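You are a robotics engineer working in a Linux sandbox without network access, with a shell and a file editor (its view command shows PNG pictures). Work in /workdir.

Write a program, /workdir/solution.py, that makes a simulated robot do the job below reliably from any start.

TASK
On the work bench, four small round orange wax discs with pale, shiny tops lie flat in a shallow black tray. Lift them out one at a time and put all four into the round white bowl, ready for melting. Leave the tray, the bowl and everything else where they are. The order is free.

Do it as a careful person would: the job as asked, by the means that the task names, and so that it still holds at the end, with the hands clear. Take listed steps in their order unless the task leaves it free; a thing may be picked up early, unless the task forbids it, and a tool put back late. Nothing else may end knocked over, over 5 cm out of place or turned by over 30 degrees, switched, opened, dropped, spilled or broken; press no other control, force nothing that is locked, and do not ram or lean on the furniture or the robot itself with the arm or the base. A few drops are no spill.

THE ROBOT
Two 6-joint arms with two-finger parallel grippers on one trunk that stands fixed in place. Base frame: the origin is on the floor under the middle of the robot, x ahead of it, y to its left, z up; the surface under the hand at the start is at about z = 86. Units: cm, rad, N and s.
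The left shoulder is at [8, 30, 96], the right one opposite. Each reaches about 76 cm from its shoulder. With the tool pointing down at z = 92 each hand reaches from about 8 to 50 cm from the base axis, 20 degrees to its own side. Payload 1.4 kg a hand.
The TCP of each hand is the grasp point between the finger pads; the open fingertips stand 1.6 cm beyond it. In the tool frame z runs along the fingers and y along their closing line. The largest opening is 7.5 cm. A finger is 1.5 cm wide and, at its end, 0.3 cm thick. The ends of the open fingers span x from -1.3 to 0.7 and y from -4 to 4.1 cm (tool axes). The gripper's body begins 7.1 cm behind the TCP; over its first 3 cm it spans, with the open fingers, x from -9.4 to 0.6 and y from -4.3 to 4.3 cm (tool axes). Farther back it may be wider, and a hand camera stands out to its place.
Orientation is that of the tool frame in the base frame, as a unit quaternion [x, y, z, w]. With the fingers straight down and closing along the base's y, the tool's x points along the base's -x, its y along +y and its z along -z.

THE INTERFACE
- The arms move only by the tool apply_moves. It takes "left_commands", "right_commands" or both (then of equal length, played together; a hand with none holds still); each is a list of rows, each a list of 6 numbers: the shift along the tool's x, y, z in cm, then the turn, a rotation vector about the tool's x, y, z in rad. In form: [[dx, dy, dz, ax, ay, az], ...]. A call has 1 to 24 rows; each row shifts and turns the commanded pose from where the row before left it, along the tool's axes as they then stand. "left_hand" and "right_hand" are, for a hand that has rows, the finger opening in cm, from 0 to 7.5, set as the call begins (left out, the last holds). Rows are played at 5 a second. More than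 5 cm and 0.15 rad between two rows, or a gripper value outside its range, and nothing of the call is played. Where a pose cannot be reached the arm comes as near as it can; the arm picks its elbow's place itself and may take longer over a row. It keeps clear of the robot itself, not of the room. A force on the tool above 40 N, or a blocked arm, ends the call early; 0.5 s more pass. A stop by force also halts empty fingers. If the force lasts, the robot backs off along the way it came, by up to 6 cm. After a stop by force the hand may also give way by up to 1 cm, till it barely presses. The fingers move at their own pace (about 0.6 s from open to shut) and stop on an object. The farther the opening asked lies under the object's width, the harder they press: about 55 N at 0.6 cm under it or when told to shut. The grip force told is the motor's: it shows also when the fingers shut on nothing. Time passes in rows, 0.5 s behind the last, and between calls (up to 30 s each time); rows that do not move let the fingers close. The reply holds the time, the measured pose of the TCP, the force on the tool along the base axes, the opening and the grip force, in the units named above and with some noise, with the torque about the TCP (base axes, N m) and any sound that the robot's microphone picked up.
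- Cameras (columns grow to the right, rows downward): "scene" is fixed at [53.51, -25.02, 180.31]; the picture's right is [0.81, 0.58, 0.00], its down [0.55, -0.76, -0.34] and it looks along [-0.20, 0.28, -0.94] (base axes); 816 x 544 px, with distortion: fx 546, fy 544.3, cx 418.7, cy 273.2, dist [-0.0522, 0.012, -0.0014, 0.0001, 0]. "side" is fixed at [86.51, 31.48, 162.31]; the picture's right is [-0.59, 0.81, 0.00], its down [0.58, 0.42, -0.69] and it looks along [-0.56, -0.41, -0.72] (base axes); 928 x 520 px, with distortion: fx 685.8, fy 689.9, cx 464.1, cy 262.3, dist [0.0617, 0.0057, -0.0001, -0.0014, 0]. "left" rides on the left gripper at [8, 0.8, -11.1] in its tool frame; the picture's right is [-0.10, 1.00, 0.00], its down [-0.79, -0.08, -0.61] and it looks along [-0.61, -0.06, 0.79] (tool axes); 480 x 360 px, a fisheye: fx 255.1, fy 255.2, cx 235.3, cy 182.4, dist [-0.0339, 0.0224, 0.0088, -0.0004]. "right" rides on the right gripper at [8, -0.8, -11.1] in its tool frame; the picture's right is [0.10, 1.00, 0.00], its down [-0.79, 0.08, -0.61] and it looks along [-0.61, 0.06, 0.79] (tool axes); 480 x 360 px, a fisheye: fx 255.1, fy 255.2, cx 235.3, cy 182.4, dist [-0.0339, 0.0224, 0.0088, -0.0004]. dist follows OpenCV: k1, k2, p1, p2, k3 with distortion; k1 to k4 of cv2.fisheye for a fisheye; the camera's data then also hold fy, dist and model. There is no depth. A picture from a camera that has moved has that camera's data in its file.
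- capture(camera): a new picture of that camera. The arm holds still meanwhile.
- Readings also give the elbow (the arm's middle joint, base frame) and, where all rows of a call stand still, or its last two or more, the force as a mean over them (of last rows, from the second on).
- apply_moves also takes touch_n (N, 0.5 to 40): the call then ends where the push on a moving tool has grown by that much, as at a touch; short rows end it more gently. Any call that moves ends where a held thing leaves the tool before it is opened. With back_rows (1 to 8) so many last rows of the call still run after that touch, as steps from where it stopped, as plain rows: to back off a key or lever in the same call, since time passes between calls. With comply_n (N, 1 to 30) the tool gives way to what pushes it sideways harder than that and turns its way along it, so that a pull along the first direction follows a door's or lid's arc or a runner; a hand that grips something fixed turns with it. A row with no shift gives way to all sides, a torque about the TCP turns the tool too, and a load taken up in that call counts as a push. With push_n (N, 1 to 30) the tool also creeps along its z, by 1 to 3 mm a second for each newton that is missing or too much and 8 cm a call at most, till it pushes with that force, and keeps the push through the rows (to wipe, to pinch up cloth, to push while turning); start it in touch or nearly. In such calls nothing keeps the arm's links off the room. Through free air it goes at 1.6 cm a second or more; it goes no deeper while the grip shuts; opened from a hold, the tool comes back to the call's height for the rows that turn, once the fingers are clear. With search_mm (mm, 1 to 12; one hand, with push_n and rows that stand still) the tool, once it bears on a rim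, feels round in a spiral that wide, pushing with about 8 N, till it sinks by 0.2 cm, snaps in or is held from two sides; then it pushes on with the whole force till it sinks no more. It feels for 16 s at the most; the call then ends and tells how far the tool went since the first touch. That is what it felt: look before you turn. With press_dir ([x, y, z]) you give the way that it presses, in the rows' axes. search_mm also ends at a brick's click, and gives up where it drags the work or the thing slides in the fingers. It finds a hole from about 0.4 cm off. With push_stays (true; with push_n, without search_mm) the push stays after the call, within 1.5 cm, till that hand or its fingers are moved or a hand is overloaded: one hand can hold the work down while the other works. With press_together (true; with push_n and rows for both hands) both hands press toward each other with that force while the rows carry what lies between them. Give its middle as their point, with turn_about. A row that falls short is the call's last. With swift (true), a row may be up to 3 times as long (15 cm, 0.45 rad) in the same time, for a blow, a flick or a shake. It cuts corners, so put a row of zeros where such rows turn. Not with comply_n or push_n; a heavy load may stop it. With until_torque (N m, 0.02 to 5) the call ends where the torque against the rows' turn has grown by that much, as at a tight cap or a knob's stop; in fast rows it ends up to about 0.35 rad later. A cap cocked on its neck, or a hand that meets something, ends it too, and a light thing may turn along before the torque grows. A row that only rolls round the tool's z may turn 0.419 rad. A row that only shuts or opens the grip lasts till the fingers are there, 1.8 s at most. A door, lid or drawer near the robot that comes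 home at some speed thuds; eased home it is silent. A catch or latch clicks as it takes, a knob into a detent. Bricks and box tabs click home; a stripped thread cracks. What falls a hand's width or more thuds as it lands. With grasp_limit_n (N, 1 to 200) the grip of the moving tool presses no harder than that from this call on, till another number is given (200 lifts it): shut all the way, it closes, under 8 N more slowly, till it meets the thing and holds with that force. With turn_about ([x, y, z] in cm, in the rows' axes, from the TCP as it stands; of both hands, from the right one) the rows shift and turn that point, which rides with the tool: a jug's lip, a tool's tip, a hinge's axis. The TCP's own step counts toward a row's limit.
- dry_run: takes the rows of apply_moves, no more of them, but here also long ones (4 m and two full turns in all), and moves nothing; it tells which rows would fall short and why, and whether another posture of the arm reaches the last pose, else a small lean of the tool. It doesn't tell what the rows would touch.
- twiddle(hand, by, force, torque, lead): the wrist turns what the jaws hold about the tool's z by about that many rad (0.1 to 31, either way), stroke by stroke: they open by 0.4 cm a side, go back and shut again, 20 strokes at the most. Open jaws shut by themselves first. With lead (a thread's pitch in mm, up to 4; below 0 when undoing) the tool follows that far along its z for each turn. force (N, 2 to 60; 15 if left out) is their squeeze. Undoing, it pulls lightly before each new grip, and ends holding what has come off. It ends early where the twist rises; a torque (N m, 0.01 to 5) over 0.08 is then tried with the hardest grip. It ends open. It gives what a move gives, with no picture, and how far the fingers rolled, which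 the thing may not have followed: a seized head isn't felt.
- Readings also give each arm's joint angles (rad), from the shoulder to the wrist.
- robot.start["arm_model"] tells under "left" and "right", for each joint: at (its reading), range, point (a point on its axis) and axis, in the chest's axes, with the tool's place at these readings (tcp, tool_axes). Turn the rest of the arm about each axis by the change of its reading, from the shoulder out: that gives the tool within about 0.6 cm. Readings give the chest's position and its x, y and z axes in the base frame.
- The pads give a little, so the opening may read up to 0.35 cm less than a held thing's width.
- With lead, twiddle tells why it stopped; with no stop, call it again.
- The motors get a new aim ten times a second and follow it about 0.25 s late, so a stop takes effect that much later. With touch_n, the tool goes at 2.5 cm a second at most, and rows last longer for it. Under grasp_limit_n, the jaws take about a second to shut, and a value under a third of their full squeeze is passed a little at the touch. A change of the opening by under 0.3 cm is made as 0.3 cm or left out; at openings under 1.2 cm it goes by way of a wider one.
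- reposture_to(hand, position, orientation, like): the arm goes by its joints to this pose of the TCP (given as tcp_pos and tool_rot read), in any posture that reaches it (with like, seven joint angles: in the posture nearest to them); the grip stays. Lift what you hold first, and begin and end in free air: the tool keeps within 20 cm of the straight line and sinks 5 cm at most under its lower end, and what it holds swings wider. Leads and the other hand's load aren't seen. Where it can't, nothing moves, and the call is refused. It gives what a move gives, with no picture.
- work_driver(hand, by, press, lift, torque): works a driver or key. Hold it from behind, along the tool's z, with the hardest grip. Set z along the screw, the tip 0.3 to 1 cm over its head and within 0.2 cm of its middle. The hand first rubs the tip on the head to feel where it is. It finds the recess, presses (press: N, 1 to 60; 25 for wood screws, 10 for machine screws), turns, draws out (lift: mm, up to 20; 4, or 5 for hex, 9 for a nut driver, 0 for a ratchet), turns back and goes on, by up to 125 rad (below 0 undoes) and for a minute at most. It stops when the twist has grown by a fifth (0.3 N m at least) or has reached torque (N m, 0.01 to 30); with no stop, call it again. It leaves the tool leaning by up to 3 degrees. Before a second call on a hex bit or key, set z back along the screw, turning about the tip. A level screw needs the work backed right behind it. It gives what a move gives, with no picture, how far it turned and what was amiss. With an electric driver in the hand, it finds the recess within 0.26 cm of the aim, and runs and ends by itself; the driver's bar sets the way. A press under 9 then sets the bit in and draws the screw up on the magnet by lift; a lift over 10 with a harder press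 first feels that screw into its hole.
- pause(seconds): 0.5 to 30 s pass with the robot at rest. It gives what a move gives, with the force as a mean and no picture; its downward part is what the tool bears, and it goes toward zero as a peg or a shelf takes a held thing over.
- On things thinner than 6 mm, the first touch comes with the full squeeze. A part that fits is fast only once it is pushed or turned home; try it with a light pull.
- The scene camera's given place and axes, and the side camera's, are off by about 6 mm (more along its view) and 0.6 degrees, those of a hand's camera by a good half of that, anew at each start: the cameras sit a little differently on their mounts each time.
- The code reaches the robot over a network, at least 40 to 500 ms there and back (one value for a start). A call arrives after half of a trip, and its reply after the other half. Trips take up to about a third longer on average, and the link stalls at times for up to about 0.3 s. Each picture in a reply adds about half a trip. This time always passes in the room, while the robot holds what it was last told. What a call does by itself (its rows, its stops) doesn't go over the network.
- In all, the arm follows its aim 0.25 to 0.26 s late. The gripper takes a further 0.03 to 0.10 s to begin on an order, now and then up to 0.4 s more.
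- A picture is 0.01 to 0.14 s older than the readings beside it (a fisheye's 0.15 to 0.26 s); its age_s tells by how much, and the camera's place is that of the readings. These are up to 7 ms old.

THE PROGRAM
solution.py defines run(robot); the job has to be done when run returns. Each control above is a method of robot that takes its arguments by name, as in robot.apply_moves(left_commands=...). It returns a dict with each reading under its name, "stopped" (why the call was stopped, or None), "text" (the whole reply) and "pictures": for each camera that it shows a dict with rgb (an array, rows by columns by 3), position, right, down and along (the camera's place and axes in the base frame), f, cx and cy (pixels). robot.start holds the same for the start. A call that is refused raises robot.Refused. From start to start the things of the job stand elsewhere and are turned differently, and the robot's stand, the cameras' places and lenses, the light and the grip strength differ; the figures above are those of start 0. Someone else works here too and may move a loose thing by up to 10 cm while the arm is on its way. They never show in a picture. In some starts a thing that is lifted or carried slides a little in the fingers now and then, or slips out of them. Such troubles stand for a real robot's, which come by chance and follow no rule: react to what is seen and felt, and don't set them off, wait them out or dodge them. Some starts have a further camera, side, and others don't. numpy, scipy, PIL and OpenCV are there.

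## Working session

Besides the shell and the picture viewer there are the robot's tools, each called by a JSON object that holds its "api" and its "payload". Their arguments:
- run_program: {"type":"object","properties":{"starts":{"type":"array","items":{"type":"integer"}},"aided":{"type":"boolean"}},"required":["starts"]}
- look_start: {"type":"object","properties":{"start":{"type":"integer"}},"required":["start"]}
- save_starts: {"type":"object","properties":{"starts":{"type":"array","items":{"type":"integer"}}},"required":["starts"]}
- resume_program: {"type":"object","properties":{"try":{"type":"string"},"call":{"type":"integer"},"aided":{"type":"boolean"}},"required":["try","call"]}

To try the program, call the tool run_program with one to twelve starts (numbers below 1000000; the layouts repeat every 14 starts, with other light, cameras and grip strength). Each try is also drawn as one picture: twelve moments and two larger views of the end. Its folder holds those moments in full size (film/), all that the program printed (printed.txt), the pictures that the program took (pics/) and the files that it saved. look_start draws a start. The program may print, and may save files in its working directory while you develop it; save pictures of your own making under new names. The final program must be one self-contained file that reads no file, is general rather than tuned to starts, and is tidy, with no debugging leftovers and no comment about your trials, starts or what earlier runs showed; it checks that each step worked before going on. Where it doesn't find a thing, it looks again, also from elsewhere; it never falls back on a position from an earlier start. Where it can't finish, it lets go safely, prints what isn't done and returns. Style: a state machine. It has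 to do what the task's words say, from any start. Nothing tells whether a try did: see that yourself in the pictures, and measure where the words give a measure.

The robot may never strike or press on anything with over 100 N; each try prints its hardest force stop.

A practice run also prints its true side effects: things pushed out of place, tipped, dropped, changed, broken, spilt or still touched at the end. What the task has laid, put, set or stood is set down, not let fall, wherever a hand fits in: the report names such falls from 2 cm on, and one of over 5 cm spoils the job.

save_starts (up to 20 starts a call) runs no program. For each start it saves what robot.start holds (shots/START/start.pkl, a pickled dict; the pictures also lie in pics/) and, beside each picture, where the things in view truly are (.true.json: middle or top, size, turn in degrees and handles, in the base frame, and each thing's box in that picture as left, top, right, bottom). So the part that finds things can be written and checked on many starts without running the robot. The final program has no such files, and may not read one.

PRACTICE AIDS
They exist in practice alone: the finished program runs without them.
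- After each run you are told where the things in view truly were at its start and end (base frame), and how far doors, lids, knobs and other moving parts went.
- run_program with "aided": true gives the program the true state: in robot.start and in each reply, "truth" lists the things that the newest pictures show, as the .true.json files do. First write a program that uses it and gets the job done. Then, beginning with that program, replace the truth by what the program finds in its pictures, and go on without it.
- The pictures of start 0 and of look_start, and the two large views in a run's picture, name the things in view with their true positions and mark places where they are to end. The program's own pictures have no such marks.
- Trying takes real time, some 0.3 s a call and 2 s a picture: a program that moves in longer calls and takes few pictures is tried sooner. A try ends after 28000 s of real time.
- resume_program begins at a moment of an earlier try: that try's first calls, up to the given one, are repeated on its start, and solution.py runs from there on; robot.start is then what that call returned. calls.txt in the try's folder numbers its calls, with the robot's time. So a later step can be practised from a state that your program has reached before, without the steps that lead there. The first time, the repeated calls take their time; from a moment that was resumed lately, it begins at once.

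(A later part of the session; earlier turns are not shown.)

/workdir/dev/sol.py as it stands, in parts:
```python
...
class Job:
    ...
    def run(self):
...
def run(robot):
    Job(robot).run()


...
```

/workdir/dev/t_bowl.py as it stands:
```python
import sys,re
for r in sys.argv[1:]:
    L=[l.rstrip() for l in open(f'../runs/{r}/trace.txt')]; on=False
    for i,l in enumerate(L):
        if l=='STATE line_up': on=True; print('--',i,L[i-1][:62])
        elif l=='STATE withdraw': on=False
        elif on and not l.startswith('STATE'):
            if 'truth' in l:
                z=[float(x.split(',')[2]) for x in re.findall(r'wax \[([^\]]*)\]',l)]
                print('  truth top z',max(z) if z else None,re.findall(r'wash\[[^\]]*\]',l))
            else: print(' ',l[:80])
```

{"api": "run_program", "payload": {"starts": [67,68,69,70,71,72,73,74,75,76,77,78], "aided": true}}

```text
start 67: the program ran to its end; ended at 338 s after 187 calls; force stops 0; side effects: none; picture: runs/031_start67/film.png
truly, at the start (base frame, cm): wax disc middle [45.0, -17.4, 87.2], turned 90.0 degrees; washing bowl middle [49.1, 23.9, 89.1], turned 43.0 degrees; wax disc middle [45.0, -7.4, 87.2], turned 90.0 degrees; wax disc middle [51.0, -17.4, 87.2], turned 90.0 degrees; wax disc middle [51.0, -7.4, 87.2], turned 90.0 degrees; makeup tray middle [48.0, -12.4, 87.0], turned 90.0 degrees; cleaning cloth middle [45.7, 53.2, 86.3], its own corners [[55.0, 46.6, 86.3], [52.2, 62.1, 86.3], [36.7, 59.6, 86.3], [39.5, 44.1, 86.4]], 100% lying open; tablet drawer middle [52.5, -38.6, 72.8], slid to 0.0 (shut 0.0, open 33.0); comb middle [64.0, 26.6, 86.2], turned -94.0 degrees; dental drawer middle [52.5, 8.5, 72.8], slid to 0.0 (shut 0.0, open 33.0); pill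 crusher middle [67.0, -35.5, 88.1], turned 0.0 degrees; pill crusher lever middle [67.0, -31.7, 95.6], turned to -75.0 degrees (shut -75.0, open 0.0); battery drawer middle [52.5, 56.2, 72.8], slid to 0.0 (shut 0.0, open 33.0); tablet middle [64.2, -47.3, 86.7], turned -90.0 degrees; saline bottle middle [68.0, -19.0, 91.4], turned -90.0 degrees; tablet middle [64.2, -50.5, 86.7], turned -90.0 degrees
truly, at the end (base frame, cm): wax disc middle [49.8, 26.4, 87.3], turned 147.0 degrees; washing bowl middle [49.1, 23.9, 89.1], turned 43.0 degrees; wax disc middle [51.5, 23.0, 87.2], turned 125.0 degrees; wax disc middle [48.3, 21.4, 87.5], turned 138.0 degrees; wax disc middle [46.6, 24.5, 87.2], turned 130.0 degrees; cleaning cloth middle [45.7, 53.2, 86.3], its own corners [[55.0, 46.6, 86.3], [52.2, 62.1, 86.3], [36.7, 59.6, 86.3], [39.5, 44.1, 86.4]], 100% lying open; tablet drawer middle [52.5, -38.6, 72.8], slid to 0.0 (shut 0.0, open 33.0); makeup tray middle [48.3, -11.5, 87.0], turned 88.0 degrees; tablet middle [64.2, -47.3, 86.7], turned -90.0 degrees; water jug middle [67.0, 45.6, 92.3], turned 90.0 degrees; second monday morning lid middle [41.1, -74.6, 88.1], turned to -0.0 degrees (shut 0.0, open 115.0); tablet middle [64.2, -50.5, 86.7], turned -90.0 degrees; comb middle [64.0, 26.6, 86.2], turned -94.0 degrees; battery drawer middle [52.5, 56.2, 72.8], slid to 0.0 (shut 0.0, open 33.0); pill crusher lever middle [67.0, -31.7, 95.6], turned to -75.0 degrees (shut -75.0, open 0.0); folded glasses middle [50.0, 71.0, 88.1], turned -100.0 degrees
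truly, parts that move: tablet drawer slides from 0 (shut) to 330 (open) mm: 0 at the start, 0 to 0 on the way, 0 at the end; dental drawer slides from 0 (shut) to 330 (open) mm: 0 at the start, 0 to 0 on the way, 0 at the end; pill crusher lever turns from -75 (shut) to 0 (open) degrees: -75 at the start, -75 to -75 on the way, -75 at the end; battery drawer slides from 0 (shut) to 330 (open) mm: 0 at the start, 0 to 0 on the way, 0 at the end; battery tester slider slides from 0 (shut) to 14 (open) mm: -0 at the start, -0 to -0 on the way, -0 at the end; second monday morning lid turns from 0 (shut) to 115 (open) degrees: -0 at the start, -0 to -0 on the way, -0 at the end
Done: all discs are in the bowl.
attempts 7

start 68: the program ran to its end; ended at 432 s after 243 calls; force stops 0; side effects: none; picture: runs/031_start68/film.png
truly, at the start (base frame, cm): wax disc middle [55.0, -17.2, 87.2], turned 90.0 degrees; washing bowl middle [55.5, 21.0, 89.1], turned 155.0 degrees; wax disc middle [55.0, -7.2, 87.2], turned 90.0 degrees; wax disc middle [61.0, -17.2, 87.2], turned 90.0 degrees; wax disc middle [61.0, -7.2, 87.2], turned 90.0 degrees; makeup tray middle [58.0, -12.2, 87.0], turned 90.0 degrees; cleaning cloth middle [55.7, 53.2, 86.3], its own corners [[65.0, 46.6, 86.3], [62.2, 62.1, 86.3], [46.7, 59.6, 86.3], [49.5, 44.1, 86.4]], 100% lying open; tablet drawer middle [62.5, -38.6, 72.8], slid to 0.0 (shut 0.0, open 33.0); comb middle [74.0, 26.8, 86.2], turned -94.0 degrees; dental drawer middle [62.5, 8.5, 72.8], slid to 0.0 (shut 0.0, open 33.0); pill crusher middle [77.0, -35.5, 88.1], turned 0.0 degrees; pill crusher lever middle [77.0, -31.7, 95.6], turned to -75.0 degrees (shut -75.0, open 0.0); battery drawer middle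 [62.5, 56.2, 72.8], slid to 0.0 (shut 0.0, open 33.0); saline bottle middle [78.0, -19.0, 91.4], turned -90.0 degrees; tablet middle [74.2, -50.5, 86.7], turned -90.0 degrees; water jug middle [77.0, 45.8, 92.3], turned 90.0 degrees
truly, at the end (base frame, cm): wax disc middle [54.7, 18.6, 87.2], turned 119.0 degrees; washing bowl middle [55.5, 21.0, 89.1], turned 155.0 degrees; wax disc middle [57.7, 21.2, 87.2], turned 119.0 degrees; wax disc middle [54.9, 23.7, 88.1], turned 136.0 degrees; wax disc middle [53.2, 22.1, 87.2], turned 126.0 degrees; cleaning cloth middle [55.7, 53.2, 86.3], its own corners [[65.0, 46.6, 86.3], [62.2, 62.1, 86.3], [46.7, 59.6, 86.3], [49.5, 44.1, 86.4]], 100% lying open; second monday morning lid middle [51.1, -74.6, 88.1], turned to -0.0 degrees (shut 0.0, open 115.0); tablet drawer middle [62.5, -38.6, 72.8], slid to 0.0 (shut 0.0, open 33.0); makeup tray middle [58.6, -12.5, 87.0], turned 90.0 degrees; second tuesday morning lid middle [51.3, -77.4, 88.1], turned to -0.0 degrees (shut 0.0, open 115.0); folded glasses middle [60.0, 71.0, 88.1], turned -100.0 degrees
truly, parts that move: tablet drawer slides from 0 (shut) to 330 (open) mm: 0 at the start, 0 to 0 on the way, 0 at the end; dental drawer slides from 0 (shut) to 330 (open) mm: 0 at the start, 0 to 0 on the way, 0 at the end; pill crusher lever turns from -75 (shut) to 0 (open) degrees: -75 at the start, -75 to -75 on the way, -75 at the end; battery drawer slides from 0 (shut) to 330 (open) mm: 0 at the start, 0 to 0 on the way, 0 at the end; battery tester slider slides from 0 (shut) to 14 (open) mm: -0 at the start, -0 to -0 on the way, -0 at the end; second monday morning lid turns from 0 (shut) to 115 (open) degrees: -0 at the start, -0 to -0 on the way, -0 at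 the end; second tuesday morning lid turns from 0 (shut) to 115 (open) degrees: -0 at the start, -0 to -0 on the way, -0 at the end
Setback in approach: the disc is not where it was
Done: all discs are in the bowl.
attempts 10

start 69: the program ran to its end; ended at 216 s after 131 calls; force stops 0; side effects: wax disc was dropped, not set down; wax disc was let fall 7 cm into its place; picture: runs/031_start69/film.png
truly, at the start (base frame, cm): wax disc middle [41.0, -12.0, 87.2], turned 90.0 degrees; washing bowl middle [45.5, 21.3, 89.1], turned -82.0 degrees; wax disc middle [41.0, -2.0, 87.2], turned 90.0 degrees; wax disc middle [47.0, -12.0, 87.2], turned 90.0 degrees; wax disc middle [47.0, -2.0, 87.2], turned 90.0 degrees; tablet drawer middle [52.5, -38.6, 72.8], slid to 0.0 (shut 0.0, open 33.0); makeup tray middle [44.0, -7.0, 87.0], turned 90.0 degrees; pill crusher middle [67.0, -35.5, 88.1], turned 0.0 degrees; cleaning cloth middle [45.7, 53.2, 86.3], its own corners [[55.0, 46.6, 86.3], [52.2, 62.1, 86.3], [36.7, 59.6, 86.3], [39.5, 44.1, 86.4]], 100% lying open; pill crusher lever middle [67.0, -31.7, 95.6], turned to -75.0 degrees (shut -75.0, open 0.0); comb middle [60.0, 32.0, 86.2], turned -94.0 degrees; tablet middle [64.2, -47.3, 86.7], turned -90.0 degrees; saline bottle middle [68.0, -19.0, 91.4], turned -90.0 degrees; saline bottle cap middle [68.0, -19.0, 96.3], turned -90.0 degrees; tablet middle [64.2, -50.5, 86.7], turned -90.0 degrees; tablet middle [67.8, -47.3, 86.7], turned -90.0 degrees
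truly, at the end (base frame, cm): wax disc middle [46.4, 23.8, 87.3], turned 64.0 degrees; washing bowl middle [45.5, 21.3, 89.1], turned -82.0 degrees; wax disc middle [47.9, 20.3, 87.2], turned 121.0 degrees; wax disc middle [45.5, 19.1, 88.0], turned 128.0 degrees; wax disc middle [43.1, 22.0, 87.2], turned 116.0 degrees; cleaning cloth middle [45.7, 53.2, 86.3], its own corners [[55.0, 46.6, 86.3], [52.2, 62.1, 86.3], [36.7, 59.6, 86.3], [39.5, 44.1, 86.4]], 100% lying open; comb middle [60.0, 32.0, 86.2], turned -94.0 degrees; tablet drawer middle [52.5, -38.6, 72.8], slid to 0.0 (shut 0.0, open 33.0); water jug middle [63.0, 51.0, 92.3], turned 90.0 degrees; tablet middle [64.2, -47.3, 86.7], turned -90.0 degrees; pill crusher lever middle [67.0, -31.7, 95.6], turned to -75.0 degrees (shut -75.0, open 0.0); makeup tray middle [44.3, -6.8, 87.0], turned 90.0 degrees; second monday morning lid middle [41.1, -74.6, 88.1], turned to -0.0 degrees (shut 0.0, open 115.0); folded glasses middle [50.0, 71.0, 88.1], turned -100.0 degrees; pill crusher middle [67.0, -35.5, 88.1], turned 0.0 degrees; tablet dish middle [66.0, -50.5, 86.6], turned -90.0 degrees
truly, parts that move: tablet drawer slides from 0 (shut) to 330 (open) mm: 0 at the start, 0 to 0 on the way, 0 at the end; pill crusher lever turns from -75 (shut) to 0 (open) degrees: -75 at the start, -75 to -75 on the way, -75 at the end; battery drawer slides from 0 (shut) to 330 (open) mm: 0 at the start, 0 to 0 on the way, 0 at the end; battery tester slider slides from 0 (shut) to 14 (open) mm: -0 at the start, -0 to -0 on the way, -0 at the end; dental drawer slides from 0 (shut) to 330 (open) mm: 0 at the start, 0 to 0 on the way, 0 at the end; second monday morning lid turns from 0 (shut) to 115 (open) degrees: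 -0 at the start, -0 to -0 on the way, -0 at the end
Setback in carry: stopped in row 20 (left hand): the held thing left the tool; the commanded pose is now the measured one
Done: all discs are in the bowl.
attempts 5

start 70: the program ran to its end; ended at 390 s after 214 calls; force stops 0; side effects: none; picture: runs/031_start70/film.png
truly, at the start (base frame, cm): wax disc middle [50.0, -22.2, 87.2], turned 90.0 degrees; washing bowl middle [47.1, 11.2, 89.1], turned -47.0 degrees; wax disc middle [50.0, -12.2, 87.2], turned 90.0 degrees; wax disc middle [56.0, -22.2, 87.2], turned 90.0 degrees; wax disc middle [56.0, -12.2, 87.2], turned 90.0 degrees; makeup tray middle [53.0, -17.2, 87.0], turned 90.0 degrees; cleaning cloth middle [50.7, 48.2, 86.3], its own corners [[60.0, 41.6, 86.3], [57.2, 57.1, 86.3], [41.7, 54.6, 86.3], [44.5, 39.1, 86.4]], 100% lying open; tablet drawer middle [57.5, -43.6, 72.8], slid to 0.0 (shut 0.0, open 33.0); comb middle [69.0, 21.8, 86.2], turned -94.0 degrees; battery drawer middle [57.5, 51.2, 72.8], slid to 0.0 (shut 0.0, open 33.0); pill crusher lever middle [72.0, -36.7, 95.6], turned to -75.0 degrees (shut -75.0, open 0.0); pill crusher middle [72.0, -40.5, 88.1], turned 0.0 degrees; saline bottle middle [73.0, -24.0, 91.4], turned -90.0 degrees; water jug middle [72.0, 40.8, 92.3], turned 90.0 degrees; saline bottle cap middle [73.0, -24.0, 96.3], turned -90.0 degrees; dental drawer middle [57.5, 3.5, 72.8], slid to 0.0 (shut 0.0, open 33.0)
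truly, at the end (base frame, cm): wax disc middle [47.8, 13.6, 88.0], turned 127.0 degrees; washing bowl middle [47.1, 11.2, 89.1], turned -47.0 degrees; wax disc middle [49.1, 10.1, 87.2], turned 78.0 degrees; wax disc middle [45.3, 9.7, 88.0], turned 129.0 degrees; wax disc middle [45.3, 12.4, 87.2], turned 113.0 degrees; cleaning cloth middle [50.7, 48.2, 86.3], its own corners [[60.0, 41.6, 86.3], [57.2, 57.1, 86.3], [41.7, 54.6, 86.3], [44.5, 39.1, 86.4]], 100% lying open; makeup tray middle [53.8, -17.6, 87.0], turned 88.0 degrees; folded glasses middle [55.0, 66.0, 88.1], turned -100.0 degrees; tablet drawer middle [57.5, -43.6, 72.8], slid to 0.0 (shut 0.0, open 33.0); battery drawer middle [57.5, 51.2, 72.8], slid to 0.0 (shut 0.0, open 33.0); pill crusher lever middle [72.0, -36.7, 95.6], turned to -75.0 degrees (shut -75.0, open 0.0); water jug middle [72.0, 40.8, 92.3], turned 90.0 degrees; tablet middle [69.2, -52.3, 86.7], turned -90.0 degrees; pill crusher middle [72.0, -40.5, 88.1], turned 0.0 degrees; tablet middle [69.2, -55.5, 86.7], turned -90.0 degrees; second monday morning lid middle [46.1, -79.6, 88.1], turned to -0.0 degrees (shut 0.0, open 115.0)
truly, parts that move: tablet drawer slides from 0 (shut) to 330 (open) mm: 0 at the start, 0 to 0 on the way, 0 at the end; battery drawer slides from 0 (shut) to 330 (open) mm: 0 at the start, 0 to 0 on the way, 0 at the end; pill crusher lever turns from -75 (shut) to 0 (open) degrees: -75 at the start, -75 to -75 on the way, -75 at the end; dental drawer slides from 0 (shut) to 330 (open) mm: 0 at the start, 0 to 0 on the way, 0 at the end; battery tester slider slides from 0 (shut) to 14 (open) mm: -0 at the start, -0 to -0 on the way, -0 at the end; second monday morning lid turns from 0 (shut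) to 115 (open) degrees: -0 at the start, -0 to -0 on the way, -0 at the end
Setback in approach: the disc is not where it was
Done: all discs are in the bowl.
attempts 9

start 71: the program ran to its end; ended at 326 s after 209 calls; force stops 0; side effects: none; picture: runs/031_start71/film.png
truly, at the start (base frame, cm): wax disc middle [50.0, -19.6, 87.2], turned 90.0 degrees; washing bowl middle [46.6, 15.7, 89.1], turned -121.0 degrees; wax disc middle [50.0, -9.6, 87.2], turned 90.0 degrees; wax disc middle [56.0, -19.6, 87.2], turned 90.0 degrees; wax disc middle [56.0, -9.6, 87.2], turned 90.0 degrees; makeup tray middle [53.0, -14.6, 87.0], turned 90.0 degrees; tablet drawer middle [57.5, -38.6, 72.8], slid to 0.0 (shut 0.0, open 33.0); cleaning cloth middle [50.7, 53.2, 86.3], its own corners [[60.0, 46.6, 86.3], [57.2, 62.1, 86.3], [41.7, 59.6, 86.3], [44.5, 44.1, 86.4]], 100% lying open; comb middle [69.0, 24.4, 86.2], turned -94.0 degrees; dental drawer middle [57.5, 8.5, 72.8], slid to 0.0 (shut 0.0, open 33.0); pill crusher middle [72.0, -35.5, 88.1], turned 0.0 degrees; pill crusher lever middle [72.0, -31.7, 95.6], turned to -75.0 degrees (shut -75.0, open 0.0); tablet middle [69.2, -47.3, 86.7], turned -90.0 degrees; water jug middle [72.0, 43.4, 92.3], turned 90.0 degrees; saline bottle middle [73.0, -19.0, 91.4], turned -90.0 degrees; battery drawer middle [57.5, 56.2, 72.8], slid to 0.0 (shut 0.0, open 33.0)
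truly, at the end (base frame, cm): wax disc middle [45.3, 13.6, 87.2], turned 113.0 degrees; washing bowl middle [46.6, 15.7, 89.1], turned -121.0 degrees; wax disc middle [48.8, 14.9, 87.2], turned 115.0 degrees; wax disc middle [47.3, 18.2, 88.0], turned 127.0 degrees; wax disc middle [44.8, 17.4, 87.2], turned 119.0 degrees; cleaning cloth middle [50.7, 53.2, 86.3], its own corners [[60.0, 46.6, 86.3], [57.2, 62.1, 86.3], [41.7, 59.6, 86.3], [44.5, 44.1, 86.4]], 100% lying open; makeup tray middle [53.2, -14.9, 87.0], turned 90.0 degrees; tablet drawer middle [57.5, -38.6, 72.8], slid to 0.0 (shut 0.0, open 33.0); second monday morning lid middle [46.1, -74.6, 88.1], turned to -0.0 degrees (shut 0.0, open 115.0); folded glasses middle [55.0, 71.0, 88.1], turned -100.0 degrees; battery drawer middle [57.5, 56.2, 72.8], slid to 0.0 (shut 0.0, open 33.0); tablet middle [69.2, -47.3, 86.7], turned -90.0 degrees; second tuesday morning lid middle [46.3, -77.4, 88.1], turned to -0.0 degrees (shut 0.0, open 115.0); tablet middle [69.2, -50.5, 86.7], turned -90.0 degrees; water jug middle [72.0, 43.4, 92.3], turned 90.0 degrees; pill crusher lever middle [72.0, -31.7, 95.6], turned to -75.0 degrees (shut -75.0, open 0.0)
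truly, parts that move: tablet drawer slides from 0 (shut) to 330 (open) mm: 0 at the start, 0 to 0 on the way, 0 at the end; dental drawer slides from 0 (shut) to 330 (open) mm: 0 at the start, 0 to 0 on the way, 0 at the end; pill crusher lever turns from -75 (shut) to 0 (open) degrees: -75 at the start, -75 to -75 on the way, -75 at the end; battery drawer slides from 0 (shut) to 330 (open) mm: 0 at the start, 0 to 0 on the way, 0 at the end; battery tester slider slides from 0 (shut) to 14 (open) mm: -0 at the start, -0 to -0 on the way, -0 at the end; second monday morning lid turns from 0 (shut) to 115 (open) degrees: -0 at the start, -0 to -0 on the way, -0 at the end; second tuesday morning lid turns from 0 (shut) to 115 (open) degrees: -0 at the start, -0 to -0 on the way, -0 at the end
Done: all discs are in the bowl.
attempts 8

start 72: the program ran to its end; ended at 362 s after 210 calls; force stops 0; side effects: none; picture: runs/031_start72/film.png
truly, at the start (base frame, cm): wax disc middle [55.0, -22.7, 87.2], turned 90.0 degrees; washing bowl middle [52.5, 18.8, 89.1], turned -169.0 degrees; wax disc middle [55.0, -12.7, 87.2], turned 90.0 degrees; wax disc middle [61.0, -22.7, 87.2], turned 90.0 degrees; wax disc middle [61.0, -12.7, 87.2], turned 90.0 degrees; makeup tray middle [58.0, -17.7, 87.0], turned 90.0 degrees; cleaning cloth middle [55.7, 48.2, 86.3], its own corners [[65.0, 41.6, 86.3], [62.2, 57.1, 86.3], [46.7, 54.6, 86.3], [49.5, 39.1, 86.4]], 100% lying open; tablet drawer middle [62.5, -43.6, 72.8], slid to 0.0 (shut 0.0, open 33.0); battery drawer middle [62.5, 51.2, 72.8], slid to 0.0 (shut 0.0, open 33.0); comb middle [74.0, 21.3, 86.2], turned -94.0 degrees; dental drawer middle [62.5, 3.5, 72.8], slid to 0.0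 (shut 0.0, open 33.0); pill crusher lever middle [77.0, -36.7, 95.6], turned to -75.0 degrees (shut -75.0, open 0.0); pill crusher middle [77.0, -40.5, 88.1], turned 0.0 degrees; saline bottle middle [78.0, -24.0, 91.4], turned -90.0 degrees; water jug middle [77.0, 40.3, 92.3], turned 90.0 degrees; saline bottle cap middle [78.0, -24.0, 96.3], turned -90.0 degrees
truly, at the end (base frame, cm): wax disc middle [51.3, 16.8, 87.2], turned 95.0 degrees; washing bowl middle [52.5, 18.9, 89.1], turned -169.0 degrees; wax disc middle [54.8, 18.3, 87.2], turned 120.0 degrees; wax disc middle [52.8, 21.2, 88.1], turned 130.0 degrees; wax disc middle [50.6, 20.5, 87.2], turned 111.0 degrees; cleaning cloth middle [55.7, 48.2, 86.3], its own corners [[65.0, 41.6, 86.3], [62.2, 57.1, 86.3], [46.7, 54.6, 86.3], [49.5, 39.1, 86.4]], 100% lying open; makeup tray middle [58.5, -18.7, 87.0], turned 90.0 degrees; folded glasses middle [60.0, 66.0, 88.1], turned -100.0 degrees; tablet drawer middle [62.5, -43.6, 72.8], slid to 0.0 (shut 0.0, open 33.0)
truly, parts that move: tablet drawer slides from 0 (shut) to 330 (open) mm: 0 at the start, 0 to 0 on the way, 0 at the end; battery drawer slides from 0 (shut) to 330 (open) mm: 0 at the start, 0 to 0 on the way, 0 at the end; dental drawer slides from 0 (shut) to 330 (open) mm: 0 at the start, 0 to 0 on the way, 0 at the end; pill crusher lever turns from -75 (shut) to 0 (open) degrees: -75 at the start, -75 to -75 on the way, -75 at the end; battery tester slider slides from 0 (shut) to 14 (open) mm: -0 at the start, -0 to -0 on the way, -0 at the end
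Done: all discs are in the bowl.
attempts 8

start 73: the program ran to its end; ended at 315 s after 182 calls; force stops 0; side effects: none; picture: runs/031_start73/film.png
truly, at the start (base frame, cm): wax disc middle [46.3, -17.0, 87.2], turned 90.0 degrees; washing bowl middle [47.2, 24.0, 89.1], turned -177.0 degrees; wax disc middle [46.3, -7.0, 87.2], turned 90.0 degrees; wax disc middle [52.3, -17.0, 87.2], turned 90.0 degrees; wax disc middle [52.3, -7.0, 87.2], turned 90.0 degrees; makeup tray middle [49.3, -12.0, 87.0], turned 90.0 degrees; cleaning cloth middle [50.7, 48.2, 86.3], its own corners [[60.0, 41.6, 86.3], [57.2, 57.1, 86.3], [41.7, 54.6, 86.3], [44.5, 39.1, 86.4]], 100% lying open; tablet drawer middle [57.5, -43.6, 72.8], slid to 0.0 (shut 0.0, open 33.0); pill crusher lever middle [72.0, -36.7, 95.6], turned to -75.0 degrees (shut -75.0, open 0.0); pill crusher middle [72.0, -40.5, 88.1], turned 0.0 degrees; saline bottle middle [73.0, -24.0, 91.4], turned -90.0 degrees; saline bottle cap middle [73.0, -24.0, 96.3], turned -90.0 degrees; battery tester slider middle [69.0, -11.5, 88.9], slid to -0.0 (shut 0.0, open 1.4); comb middle [65.3, 27.0, 86.2], turned -94.0 degrees; battery tester middle [67.3, -8.0, 87.5], turned -90.0 degrees; tablet middle [69.2, -52.3, 86.7], turned -90.0 degrees
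truly, at the end (base frame, cm): wax disc middle [46.8, 21.6, 87.2], turned 135.0 degrees; washing bowl middle [47.2, 24.0, 89.1], turned -177.0 degrees; wax disc middle [49.6, 24.3, 87.2], turned 126.0 degrees; wax disc middle [48.2, 26.6, 88.0], turned 153.0 degrees; wax disc middle [45.1, 25.0, 87.2], turned 129.0 degrees; cleaning cloth middle [50.7, 48.2, 86.3], its own corners [[60.0, 41.6, 86.3], [57.2, 57.1, 86.3], [41.7, 54.6, 86.3], [44.5, 39.1, 86.4]], 100% lying open; makeup tray middle [50.1, -12.1, 87.0], turned 88.0 degrees; folded glasses middle [55.0, 66.0, 88.1], turned -100.0 degrees; tablet drawer middle [57.5, -43.6, 72.8], slid to 0.0 (shut 0.0, open 33.0); water jug middle [68.3, 46.0, 92.3], turned 90.0 degrees; battery drawer middle [57.5, 51.2, 72.8], slid to 0.0 (shut 0.0, open 33.0); comb middle [65.3, 27.0, 86.2], turned -94.0 degrees; pill crusher lever middle [72.0, -36.7, 95.6], turned to -75.0 degrees (shut -75.0, open 0.0); pill crusher middle [72.0, -40.5, 88.1], turned 0.0 degrees; tablet middle [69.2, -55.5, 86.7], turned -90.0 degrees; second monday morning lid middle [46.1, -79.6, 88.1], turned to -0.0 degrees (shut 0.0, open 115.0)
truly, parts that move: tablet drawer slides from 0 (shut) to 330 (open) mm: 0 at the start, 0 to 0 on the way, 0 at the end; pill crusher lever turns from -75 (shut) to 0 (open) degrees: -75 at the start, -75 to -75 on the way, -75 at the end; battery tester slider slides from 0 (shut) to 14 (open) mm: -0 at the start, -0 to -0 on the way, -0 at the end; battery drawer slides from 0 (shut) to 330 (open) mm: 0 at the start, 0 to 0 on the way, 0 at the end; dental drawer slides from 0 (shut) to 330 (open) mm: 0 at the start, 0 to 0 on the way, 0 at the end; second monday morning lid turns from 0 (shut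) to 115 (open) degrees: -0 at the start, -0 to -0 on the way, -0 at the end
Done: all discs are in the bowl.
attempts 7

start 74: the program ran to its end; ended at 279 s after 184 calls; force stops 0; side effects: none; picture: runs/031_start74/film.png
truly, at the start (base frame, cm): wax disc middle [46.0, -17.0, 87.2], turned 90.0 degrees; washing bowl middle [49.6, 18.6, 89.1], turned -93.0 degrees; wax disc middle [46.0, -7.0, 87.2], turned 90.0 degrees; wax disc middle [52.0, -17.0, 87.2], turned 90.0 degrees; wax disc middle [52.0, -7.0, 87.2], turned 90.0 degrees; makeup tray middle [49.0, -12.0, 87.0], turned 90.0 degrees; cleaning cloth middle [50.7, 48.2, 86.3], its own corners [[60.0, 41.6, 86.3], [57.2, 57.1, 86.3], [41.7, 54.6, 86.3], [44.5, 39.1, 86.4]], 100% lying open; tablet drawer middle [57.5, -43.6, 72.8], slid to 0.0 (shut 0.0, open 33.0); pill crusher lever middle [72.0, -36.7, 95.6], turned to -75.0 degrees (shut -75.0, open 0.0); pill crusher middle [72.0, -40.5, 88.1], turned 0.0 degrees; saline bottle middle [73.0, -24.0, 91.4], turned -90.0 degrees; comb middle [65.0, 27.0, 86.2], turned -94.0 degrees; battery tester slider middle [68.7, -11.5, 88.9], slid to -0.0 (shut 0.0, open 1.4); saline bottle cap middle [73.0, -24.0, 96.3], turned -90.0 degrees; battery tester middle [67.0, -8.0, 87.5], turned -90.0 degrees; tablet middle [69.2, -52.3, 86.7], turned -90.0 degrees
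truly, at the end (base frame, cm): wax disc middle [51.2, 20.8, 88.0], turned 145.0 degrees; washing bowl middle [49.6, 18.6, 89.1], turned -93.0 degrees; wax disc middle [51.8, 18.1, 87.2], turned 119.0 degrees; wax disc middle [48.6, 16.2, 87.3], turned 132.0 degrees; wax disc middle [47.5, 19.8, 87.2], turned 124.0 degrees; cleaning cloth middle [50.7, 48.2, 86.3], its own corners [[60.0, 41.6, 86.3], [57.2, 57.1, 86.3], [41.7, 54.6, 86.3], [44.5, 39.1, 86.4]], 100% lying open; makeup tray middle [49.4, -12.7, 87.0], turned 90.0 degrees; folded glasses middle [55.0, 66.0, 88.1], turned -100.0 degrees; tablet drawer middle [57.5, -43.6, 72.8], slid to 0.0 (shut 0.0, open 33.0); water jug middle [68.0, 46.0, 92.3], turned 90.0 degrees; comb middle [65.0, 27.0, 86.2], turned -94.0 degrees; pill crusher lever middle [72.0, -36.7, 95.6], turned to -75.0 degrees (shut -75.0, open 0.0); tablet middle [69.2, -52.3, 86.7], turned -90.0 degrees; pill crusher middle [72.0, -40.5, 88.1], turned 0.0 degrees; tablet middle [69.2, -55.5, 86.7], turned -90.0 degrees; second monday morning lid middle [46.1, -79.6, 88.1], turned to -0.0 degrees (shut 0.0, open 115.0)
truly, parts that move: tablet drawer slides from 0 (shut) to 330 (open) mm: 0 at the start, 0 to 0 on the way, 0 at the end; pill crusher lever turns from -75 (shut) to 0 (open) degrees: -75 at the start, -75 to -75 on the way, -75 at the end; battery tester slider slides from 0 (shut) to 14 (open) mm: -0 at the start, -0 to -0 on the way, -0 at the end; battery drawer slides from 0 (shut) to 330 (open) mm: 0 at the start, 0 to 0 on the way, 0 at the end; dental drawer slides from 0 (shut) to 330 (open) mm: 0 at the start, 0 to 0 on the way, 0 at the end; second monday morning lid turns from 0 (shut) to 115 (open) degrees: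 -0 at the start, -0 to -0 on the way, -0 at the end
Done: all discs are in the bowl.
attempts 7

start 75: the program ran to its end; ended at 270 s after 135 calls; force stops 0; side effects: none; picture: runs/031_start75/film.png
truly, at the start (base frame, cm): wax disc middle [45.2, -12.0, 87.2], turned 90.0 degrees; washing bowl middle [50.2, 22.7, 89.1], turned -84.0 degrees; wax disc middle [45.2, -2.0, 87.2], turned 90.0 degrees; wax disc middle [51.2, -12.0, 87.2], turned 90.0 degrees; wax disc middle [51.2, -2.0, 87.2], turned 90.0 degrees; makeup tray middle [48.2, -7.0, 87.0], turned 90.0 degrees; tablet drawer middle [57.5, -38.6, 72.8], slid to 0.0 (shut 0.0, open 33.0); cleaning cloth middle [50.7, 53.2, 86.3], its own corners [[60.0, 46.6, 86.3], [57.2, 62.1, 86.3], [41.7, 59.6, 86.3], [44.5, 44.1, 86.4]], 100% lying open; pill crusher middle [72.0, -35.5, 88.1], turned 0.0 degrees; pill crusher lever middle [72.0, -31.7, 95.6], turned to -75.0 degrees (shut -75.0, open 0.0); comb middle [64.2, 32.0, 86.2], turned -94.0 degrees; tablet middle [69.2, -47.3, 86.7], turned -90.0 degrees; saline bottle middle [73.0, -19.0, 91.4], turned -90.0 degrees; tablet middle [69.2, -50.5, 86.7], turned -90.0 degrees; saline bottle cap middle [73.0, -19.0, 96.3], turned -90.0 degrees; battery tester slider middle [67.9, -6.5, 88.9], slid to -0.0 (shut 0.0, open 1.4)
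truly, at the end (base frame, cm): wax disc middle [49.4, 20.4, 87.2], turned 118.0 degrees; washing bowl middle [50.2, 22.7, 89.1], turned -84.0 degrees; wax disc middle [52.5, 22.5, 87.2], turned 119.0 degrees; wax disc middle [51.4, 24.8, 88.0], turned 140.0 degrees; wax disc middle [48.1, 24.1, 87.2], turned 114.0 degrees; cleaning cloth middle [50.7, 53.2, 86.3], its own corners [[60.0, 46.6, 86.3], [57.2, 62.1, 86.3], [41.7, 59.6, 86.3], [44.5, 44.1, 86.4]], 100% lying open; comb middle [64.2, 32.0, 86.2], turned -94.0 degrees; tablet drawer middle [57.5, -38.6, 72.8], slid to 0.0 (shut 0.0, open 33.0); water jug middle [67.2, 51.0, 92.3], turned 90.0 degrees; second monday morning lid middle [46.1, -74.6, 88.1], turned to -0.0 degrees (shut 0.0, open 115.0); folded glasses middle [55.0, 71.0, 88.1], turned -100.0 degrees; makeup tray middle [48.8, -6.8, 87.0], turned 90.0 degrees; battery drawer middle [57.5, 56.2, 72.8], slid to 0.0 (shut 0.0, open 33.0); tablet middle [69.2, -47.3, 86.7], turned -90.0 degrees; second tuesday morning lid middle [46.3, -77.4, 88.1], turned to -0.0 degrees (shut 0.0, open 115.0); tablet middle [69.2, -50.5, 86.7], turned -90.0 degrees
truly, parts that move: tablet drawer slides from 0 (shut) to 330 (open) mm: 0 at the start, 0 to 0 on the way, 0 at the end; pill crusher lever turns from -75 (shut) to 0 (open) degrees: -75 at the start, -75 to -75 on the way, -75 at the end; battery tester slider slides from 0 (shut) to 14 (open) mm: -0 at the start, -0 to -0 on the way, -0 at the end; battery drawer slides from 0 (shut) to 330 (open) mm: 0 at the start, 0 to 0 on the way, 0 at the end; dental drawer slides from 0 (shut) to 330 (open) mm: 0 at the start, 0 to 0 on the way, 0 at the end; second monday morning lid turns from 0 (shut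) to 115 (open) degrees: -0 at the start, -0 to -0 on the way, -0 at the end; second tuesday morning lid turns from 0 (shut) to 115 (open) degrees: -0 at the start, -0 to -0 on the way, -0 at the end
Done: all discs are in the bowl.
attempts 5

start 76: the program ran to its end; ended at 336 s after 211 calls; force stops 0; side effects: none; picture: runs/031_start76/film.png
truly, at the start (base frame, cm): wax disc middle [50.0, -18.5, 87.2], turned 90.0 degrees; washing bowl middle [51.1, 13.4, 89.1], turned -18.0 degrees; wax disc middle [50.0, -8.5, 87.2], turned 90.0 degrees; wax disc middle [56.0, -18.5, 87.2], turned 90.0 degrees; wax disc middle [56.0, -8.5, 87.2], turned 90.0 degrees; makeup tray middle [53.0, -13.5, 87.0], turned 90.0 degrees; tablet drawer middle [57.5, -38.6, 72.8], slid to 0.0 (shut 0.0, open 33.0); cleaning cloth middle [50.7, 53.2, 86.3], its own corners [[60.0, 46.6, 86.3], [57.2, 62.1, 86.3], [41.7, 59.6, 86.3], [44.5, 44.1, 86.4]], 100% lying open; comb middle [69.0, 25.5, 86.2], turned -94.0 degrees; dental drawer middle [57.5, 8.5, 72.8], slid to 0.0 (shut 0.0, open 33.0); pill crusher middle [72.0, -35.5, 88.1], turned 0.0 degrees; pill crusher lever middle [72.0, -31.7, 95.6], turned to -75.0 degrees (shut -75.0, open 0.0); tablet middle [69.2, -47.3, 86.7], turned -90.0 degrees; saline bottle middle [73.0, -19.0, 91.4], turned -90.0 degrees; water jug middle [72.0, 44.5, 92.3], turned 90.0 degrees; battery drawer middle [57.5, 56.2, 72.8], slid to 0.0 (shut 0.0, open 33.0)
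truly, at the end (base frame, cm): wax disc middle [51.7, 16.0, 87.3], turned 127.0 degrees; washing bowl middle [51.1, 13.5, 89.1], turned -19.0 degrees; wax disc middle [53.2, 12.5, 87.2], turned 113.0 degrees; wax disc middle [49.5, 11.6, 88.1], turned 133.0 degrees; wax disc middle [48.6, 13.8, 87.2], turned 109.0 degrees; cleaning cloth middle [50.7, 53.2, 86.3], its own corners [[60.0, 46.6, 86.3], [57.2, 62.1, 86.3], [41.7, 59.6, 86.3], [44.5, 44.1, 86.4]], 100% lying open; makeup tray middle [53.1, -14.5, 87.0], turned 91.0 degrees; tablet drawer middle [57.5, -38.6, 72.8], slid to 0.0 (shut 0.0, open 33.0); second monday morning lid middle [46.1, -74.6, 88.1], turned to -0.0 degrees (shut 0.0, open 115.0); folded glasses middle [55.0, 71.0, 88.1], turned -100.0 degrees; second tuesday morning lid middle [46.3, -77.4, 88.1], turned to -0.0 degrees (shut 0.0, open 115.0); water jug middle [72.0, 44.5, 92.3], turned 90.0 degrees; pill crusher lever middle [72.0, -31.7, 95.6], turned to -75.0 degrees (shut -75.0, open 0.0); comb middle [69.0, 25.5, 86.2], turned -94.0 degrees; pill crusher middle [72.0, -35.5, 88.1], turned 0.0 degrees; tablet dish middle [71.0, -50.5, 86.6], turned -90.0 degrees
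truly, parts that move: tablet drawer slides from 0 (shut) to 330 (open) mm: 0 at the start, 0 to 0 on the way, 0 at the end; dental drawer slides from 0 (shut) to 330 (open) mm: 0 at the start, 0 to 0 on the way, 0 at the end; pill crusher lever turns from -75 (shut) to 0 (open) degrees: -75 at the start, -75 to -75 on the way, -75 at the end; battery drawer slides from 0 (shut) to 330 (open) mm: 0 at the start, 0 to 0 on the way, 0 at the end; battery tester slider slides from 0 (shut) to 14 (open) mm: -0 at the start, -0 to -0 on the way, -0 at the end; second monday morning lid turns from 0 (shut) to 115 (open) degrees: -0 at the start, -0 to -0 on the way, -0 at the end; second tuesday morning lid turns from 0 (shut) to 115 (open) degrees: -0 at the start, -0 to -0 on the way, -0 at the end; second wednesday morning lid turns from 0 (shut) to 115 (open) degrees: -0 at the start, -0 to -0 on the way, -0 at the end
Done: all discs are in the bowl.
attempts 8

start 77: the program ran to its end; ended at 324 s after 185 calls; force stops 0; side effects: none; picture: runs/031_start77/film.png
truly, at the start (base frame, cm): wax disc middle [50.0, -17.4, 87.2], turned 90.0 degrees; washing bowl middle [48.9, 22.8, 89.1], turned -79.0 degrees; wax disc middle [50.0, -7.4, 87.2], turned 90.0 degrees; wax disc middle [56.0, -17.4, 87.2], turned 90.0 degrees; wax disc middle [56.0, -7.4, 87.2], turned 90.0 degrees; makeup tray middle [53.0, -12.4, 87.0], turned 90.0 degrees; tablet drawer middle [57.5, -38.6, 72.8], slid to 0.0 (shut 0.0, open 33.0); cleaning cloth middle [50.7, 53.2, 86.3], its own corners [[60.0, 46.6, 86.3], [57.2, 62.1, 86.3], [41.7, 59.6, 86.3], [44.5, 44.1, 86.4]], 100% lying open; pill crusher middle [72.0, -35.5, 88.1], turned 0.0 degrees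; pill crusher lever middle [72.0, -31.7, 95.6], turned to -75.0 degrees (shut -75.0, open 0.0); tablet middle [69.2, -47.3, 86.7], turned -90.0 degrees; saline bottle middle [73.0, -19.0, 91.4], turned -90.0 degrees; tablet middle [69.2, -50.5, 86.7], turned -90.0 degrees; saline bottle cap middle [73.0, -19.0, 96.3], turned -90.0 degrees; tablet middle [72.8, -47.3, 86.7], turned -90.0 degrees; tablet dish middle [71.0, -50.5, 86.6], turned -90.0 degrees
truly, at the end (base frame, cm): wax disc middle [48.6, 20.4, 87.2], turned 133.0 degrees; washing bowl middle [48.9, 22.8, 89.1], turned -79.0 degrees; wax disc middle [51.4, 23.0, 87.2], turned 123.0 degrees; wax disc middle [48.3, 25.2, 88.1], turned 136.0 degrees; wax disc middle [46.5, 23.5, 87.2], turned 129.0 degrees; cleaning cloth middle [50.7, 53.2, 86.3], its own corners [[60.0, 46.6, 86.3], [57.2, 62.1, 86.3], [41.7, 59.6, 86.3], [44.5, 44.1, 86.4]], 100% lying open; tablet drawer middle [57.5, -38.6, 72.8], slid to 0.0 (shut 0.0, open 33.0); second monday morning lid middle [46.1, -74.6, 88.1], turned to -0.0 degrees (shut 0.0, open 115.0); makeup tray middle [53.9, -12.3, 87.0], turned 88.0 degrees; folded glasses middle [55.0, 71.0, 88.1], turned -100.0 degrees; battery drawer middle [57.5, 56.2, 72.8], slid to 0.0 (shut 0.0, open 33.0); tablet middle [69.2, -47.3, 86.7], turned -90.0 degrees; second tuesday morning lid middle [46.3, -77.4, 88.1], turned to -0.0 degrees (shut 0.0, open 115.0); tablet middle [69.2, -50.5, 86.7], turned -90.0 degrees; water jug middle [72.0, 45.6, 92.3], turned 90.0 degrees; comb middle [69.0, 26.6, 86.2], turned -94.0 degrees
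truly, parts that move: tablet drawer slides from 0 (shut) to 330 (open) mm: 0 at the start, 0 to 0 on the way, 0 at the end; pill crusher lever turns from -75 (shut) to 0 (open) degrees: -75 at the start, -75 to -75 on the way, -75 at the end; battery tester slider slides from 0 (shut) to 14 (open) mm: -0 at the start, -0 to -0 on the way, -0 at the end; battery drawer slides from 0 (shut) to 330 (open) mm: 0 at the start, 0 to 0 on the way, 0 at the end; dental drawer slides from 0 (shut) to 330 (open) mm: 0 at the start, 0 to 0 on the way, 0 at the end; second monday morning lid turns from 0 (shut) to 115 (open) degrees: -0 at the start, -0 to -0 on the way, -0 at the end; second tuesday morning lid turns from 0 (shut) to 115 (open) degrees: -0 at the start, -0 to -0 on the way, -0 at the end
Done: all discs are in the bowl.
attempts 7

start 78: the program ran to its end; ended at 379 s after 209 calls; force stops 0; side effects: none; picture: runs/031_start78/film.png
truly, at the start (base frame, cm): wax disc middle [50.0, -18.3, 87.2], turned 90.0 degrees; washing bowl middle [53.6, 19.6, 89.1], turned -104.0 degrees; wax disc middle [50.0, -8.3, 87.2], turned 90.0 degrees; wax disc middle [56.0, -18.3, 87.2], turned 90.0 degrees; wax disc middle [56.0, -8.3, 87.2], turned 90.0 degrees; makeup tray middle [53.0, -13.3, 87.0], turned 90.0 degrees; tablet drawer middle [57.5, -38.6, 72.8], slid to 0.0 (shut 0.0, open 33.0); cleaning cloth middle [50.7, 53.2, 86.3], its own corners [[60.0, 46.6, 86.3], [57.2, 62.1, 86.3], [41.7, 59.6, 86.3], [44.5, 44.1, 86.4]], 100% lying open; comb middle [69.0, 25.7, 86.2], turned -94.0 degrees; dental drawer middle [57.5, 8.5, 72.8], slid to 0.0 (shut 0.0, open 33.0); pill crusher middle [72.0, -35.5, 88.1], turned 0.0 degrees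; pill crusher lever middle [72.0, -31.7, 95.6], turned to -75.0 degrees (shut -75.0, open 0.0); tablet middle [69.2, -47.3, 86.7], turned -90.0 degrees; saline bottle middle [73.0, -19.0, 91.4], turned -90.0 degrees; battery drawer middle [57.5, 56.2, 72.8], slid to 0.0 (shut 0.0, open 33.0); water jug middle [72.0, 44.7, 92.3], turned 90.0 degrees
truly, at the end (base frame, cm): wax disc middle [52.3, 17.5, 87.2], turned 108.0 degrees; washing bowl middle [53.6, 19.6, 89.1], turned -104.0 degrees; wax disc middle [55.8, 19.0, 87.2], turned 120.0 degrees; wax disc middle [54.8, 22.2, 87.8], turned 138.0 degrees; wax disc middle [51.7, 21.2, 87.2], turned 129.0 degrees; cleaning cloth middle [50.7, 53.2, 86.3], its own corners [[60.0, 46.6, 86.3], [57.2, 62.1, 86.3], [41.7, 59.6, 86.3], [44.5, 44.1, 86.4]], 100% lying open; makeup tray middle [53.9, -13.9, 87.0], turned 88.0 degrees; tablet drawer middle [57.5, -38.6, 72.8], slid to 0.0 (shut 0.0, open 33.0); second monday morning lid middle [46.1, -74.6, 88.1], turned to -0.0 degrees (shut 0.0, open 115.0); folded glasses middle [55.0, 71.0, 88.1], turned -100.0 degrees; tablet middle [69.2, -47.3, 86.7], turned -90.0 degrees; second tuesday morning lid middle [46.3, -77.4, 88.1], turned to -0.0 degrees (shut 0.0, open 115.0); tablet middle [69.2, -50.5, 86.7], turned -90.0 degrees; water jug middle [72.0, 44.7, 92.3], turned 90.0 degrees; pill crusher lever middle [72.0, -31.7, 95.6], turned to -75.0 degrees (shut -75.0, open 0.0); comb middle [69.0, 25.7, 86.2], turned -94.0 degrees
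truly, parts that move: tablet drawer slides from 0 (shut) to 330 (open) mm: 0 at the start, 0 to 0 on the way, 0 at the end; dental drawer slides from 0 (shut) to 330 (open) mm: 0 at the start, 0 to 0 on the way, 0 at the end; pill crusher lever turns from -75 (shut) to 0 (open) degrees: -75 at the start, -75 to -75 on the way, -75 at the end; battery drawer slides from 0 (shut) to 330 (open) mm: 0 at the start, 0 to 0 on the way, 0 at the end; battery tester slider slides from 0 (shut) to 14 (open) mm: -0 at the start, -0 to -0 on the way, -0 at the end; second monday morning lid turns from 0 (shut) to 115 (open) degrees: -0 at the start, -0 to -0 on the way, -0 at the end; second tuesday morning lid turns from 0 (shut) to 115 (open) degrees: -0 at the start, -0 to -0 on the way, -0 at the end
Done: all discs are in the bowl.
attempts 8
```

```bash
cd /workdir/dev && python3 t_sum2.py 031_start69 031_start68 031_start70 | cut -c1-130; n=$(grep -n 'held thing' ../runs/031_start69/trace.txt | head -1 | cut -d: -f1); sed -n "$((n-9)),$((n+1))p" ../runs/031_start69/trace.txt | cut -c1-200; python3 t_bowl.py 031_start69 | head -16
```

```text
== 031_start69

24 l [41.0,-2.0,87.2] b23.7 9.0 0 room 4.1 lean 8 dz-0.1 | l8 w3.67 BOWL dz-0.1
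88 l [47.1,-2.0,87.2] b23.4 20.0 0 room 5.2 lean 8 dz-0.1 | l19 w3.67 BOWL dz-0.0
151 l [41.1,-11.9,87.2] b33.5 26.0 0 room 4.1 lean 8 dz-0.1 | l25 w3.67 LOST
201 r [47.1,-11.9,87.2] b33.2 8.0 0 room 5.2 lean 8 >T dz-0.0 | l5 w3.67 dz0.2
257 l [42.2,0.7,87.2] b20.9 8.0 0 room 5.5 lean 8 dz-0.1 | l6 w3.70 BOWL dz-0.0
== 031_start68

23 r [55.0,-7.2,87.2] b28.2 23.0 0 room 4.1 lean 8 >T dz0.0 | l23 w3.69 dz0.1
80 l [54.7,-3.1,87.2] b24.1 33.0 0 room 4.2 lean 8 dz-0.0 | l31 w3.69 BOWL dz0.1
144 r [61.1,-7.2,87.2] b28.8 34.0 0 room 5.2 lean 8 >T dz0.1 | l34 w3.69 dz0.2
199 l [54.3,-3.1,87.2] b24.1 29.0 0 room 4.1 lean 8 q.00
227 r [56.8,-8.4,87.2] b29.4 26.0 0 room 6.8 lean 8 >T dz0.1 | l24 w3.69 dz0.1
285 l [53.9,-5.0,87.2] b26.0 35.0 0 room 3.8 lean 8 dz0.0 | l32 w3.65 BOWL dz0.1
346 r [55.1,-17.1,87.2] b38.1 16.0 0 room 4.1 lean 8 >T dz0.1 | l14 w3.65 dz-0.0
401 l [53.8,-5.6,87.2] b26.7 30.0 0 room 3.8 lean 8 dz0.0 | l33 w3.69 BOWL dz0.2
463 r [61.4,-17.4,87.2] b38.9 28.0 0 room 5.1 lean 8 >T dz0.2 | l27 w3.65 dz0.1
513 l [54.4,-5.6,87.2] b26.6 32.0 0 room 4.1 lean 8 dz0.0 | l34 w3.69 BOWL dz0.2
== 031_start70

25 r [50.0,-12.2,87.2] b23.6 11.0 0 room 4.1 lean 8 >T
54 r [49.7,-7.0,87.2] b18.4 19.9 30 room 2.8 lean 8 >T dz-0.0 | l14 w3.71 dz0.0
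109 l [48.6,-8.2,87.2] b19.5 29.0 0 room 3.5 lean 8 dz-0.0 | l27 w3.67 BOWL dz0.0
175 r [56.2,-12.3,87.2] b25.2 24.0 0 room 5.2 lean 8 >T dz-0.1 | l21 w3.71 dz-0.1
233 l [49.7,-8.6,87.2] b20.0 28.0 0 room 4.4 lean 8 dz0.1 | l30 w3.67 BOWL dz0.1
299 r [50.3,-22.2,87.2] b33.6 8.0 0 room 4.1 lean 8 >T dz-0.1 | l5 w3.67 dz-0.1
355 l [49.5,-8.7,87.2] b20.0 27.0 0 room 3.7 lean 8 dz-0.0 | l29 w3.67 BOWL dz0.1
420 r [56.5,-22.5,87.2] b35.0 19.0 0 room 5.2 lean 8 >T dz-0.1 | l17 w3.67 dz0.1
475 l [50.8,-8.5,87.2] b20.0 29.0 0 room 4.0 lean 8 dz0.1 | l30 w3.67 BOWL dz0.1
stop arrived -0.02 0 0.43
mv l 112.70 tip [ 40.76 -11.58  86.71] lag [-0.2  -0.05  0.83] tilt 24.65 w 4.59 0.20 F [-2.   2.3  1.5]  
down [-0.    0.01 -0.1 ]
mv l 116.30 tip [ 40.97 -11.67  86.76] lag [ 0.   -0.14  0.88] tilt 24.97 w 3.67 13.10 F [-2.7  2.7  1.1]  
GRIP left tilt 24.97 rel [ 0.2  -0.1   0.05] roll -0.11 w 3.67
STATE carry
   truth make[44.2,-6.8,87.0]y90 wash[45.5,21.3,89.1] wax [41.1,-12.0,87.2] wax [47.9,20.5,87.2] wax [47.1,-11.9,87.2] wax [43.4,21.9,87.2]
bowl [45.15 20.7  92.1 ] 1.00
mv l 118.80 tip [ 40.96 -11.41  89.89] lag [ 0.01  0.24 -1.06] tilt 26.60 w 3.67 13.10 F [-2.2  4.1 -3.3]  
mv l 124.50 tip [45.19 19.26 95.06] lag [-0.21 -2.05 -0.44] tilt 23.35 w 0.54 0.00 F [-2.9  0.5 -1.8]  stopped in row 20 (left hand): the held thing left the tool; the commanded pose is now the measur
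STATE withdraw
-- 58 mv l 36.80 tip [45.3  21.4  94.92] lag [-0.17 -0.03 -0.56] til
  truth top z 95.9 ['wash[45.5,21.3,89.1]']
  bowl [45.48 21.38 92.05] 0.83
  mv l 39.60 tip [47.76 20.72 90.77] lag [ 0.1  -0.02  0.45] tilt 26.57 w 3.67 13.
  truth top z 91.9 ['wash[45.5,21.3,89.1]']
  bowl [45.43 21.28 91.99] 0.78
  spot [ 1.98 -0.46  0.29] 22.75 from [ 0.36 -0.1   4.19]
  mv l 42.00 tip [47.46 20.81 88.42] lag [ 0.15 -0.02  0.49] tilt 23.98 w 3.67 13.
  mv l 43.30 tip [47.38 20.78 87.69] lag [ 0.13 -0.06  0.46] tilt 23.17 w 3.67 13.
  mv l 44.70 tip [47.42 20.79 87.13] lag [ 0.13 -0.08  0.6 ] tilt 23.06 w 3.67 13.
  mv l 45.90 tip [47.32 20.86 86.51] lag [ 0.06 -0.04  0.43] tilt 22.21 w 3.67 13.
  down [-0.09  0.05 -0.07]
-- 121 mv l 78.70 tip [45.26 21.08 95.  ] lag [-0.04 -0.13 -0.39] til
  truth top z 95.9 ['wash[45.5,21.3,89.1]']
  bowl [45.5  21.44 92.07] 0.82
  mv l 81.40 tip [43.02 22.02 90.6 ] lag [ 0.2  -0.02  0.44] tilt 14.86 w 3.67 15.
```

```bash
cd /workdir/dev && cat > t_events.py <<'EOF'
import re,glob,os,numpy as np
n=0
for d in sorted(glob.glob('../runs/0[123]*')):
    f=d+'/trace.txt'; run=os.path.basename(d)
    if not os.path.exists(f) or int(run[:3])<12 or int(run[:3]) in (17,18,19,20,30): continue
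    n+=1; st=None; b=None; ev=[]; held=False; lastst=None
    for l in open(f):
        if l.startswith('STATE'): st=l.split()[1]
        m=re.search(r'wash\[([^\]]*)\]',l)
        if m:
            p=np.array(m.group(1).split(','),float)
            if b is not None and np.linalg.norm((p-b)[:2])>3: ev.append('BOWL %.0f %s>%s'%(np.linalg.norm((p-b)[:2]),lastst,st))
            b=p; lastst=st
        if l.startswith('GRIP'): held=float(l.split()[-1])>3.4
        if l.startswith('mv') and held and st in('carry','relay','line_up','lay_in_bowl','put_back'):
            w=float(re.search(r' w (\S+)',l).group(1))
            if w<3 or 'held thing' in l:
                tip=np.array(re.search(r'tip \[([^\]]*)\]',l).group(1).split(),float)
                ev.append('slip %s r%.0f h%.1f'%(st,np.linalg.norm((tip-b)[:2]) if b is not None else -1,tip[2]-86.4)); held=False
    if ev: print(run,ev)
print(n,'runs')
EOF
python3 t_events.py
```

```text
012_start14 ['slip carry r11 h2.1']
012_start24 ['BOWL 5 approach>carry']
012_start26 ['BOWL 5 survey>approach']
015_start20 ['slip carry r19 h3.6']
015_start29 ['slip carry r16 h4.2']
022_start42 ['slip relay r20 h4.4']
022_start46 ['slip carry r5 h8.6']
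022_start49 ['BOWL 5 survey>approach', 'slip lay_in_bowl r3 h4.3']
025_start0 ['slip relay r20 h3.3']
025_start3 ['slip carry r15 h5.4']
027_start58 ['BOWL 9 survey>approach', 'BOWL 3 approach>approach']
027_start64 ['slip carry r11 h8.7']
031_start69 ['slip carry r2 h8.7']
62 runs
```

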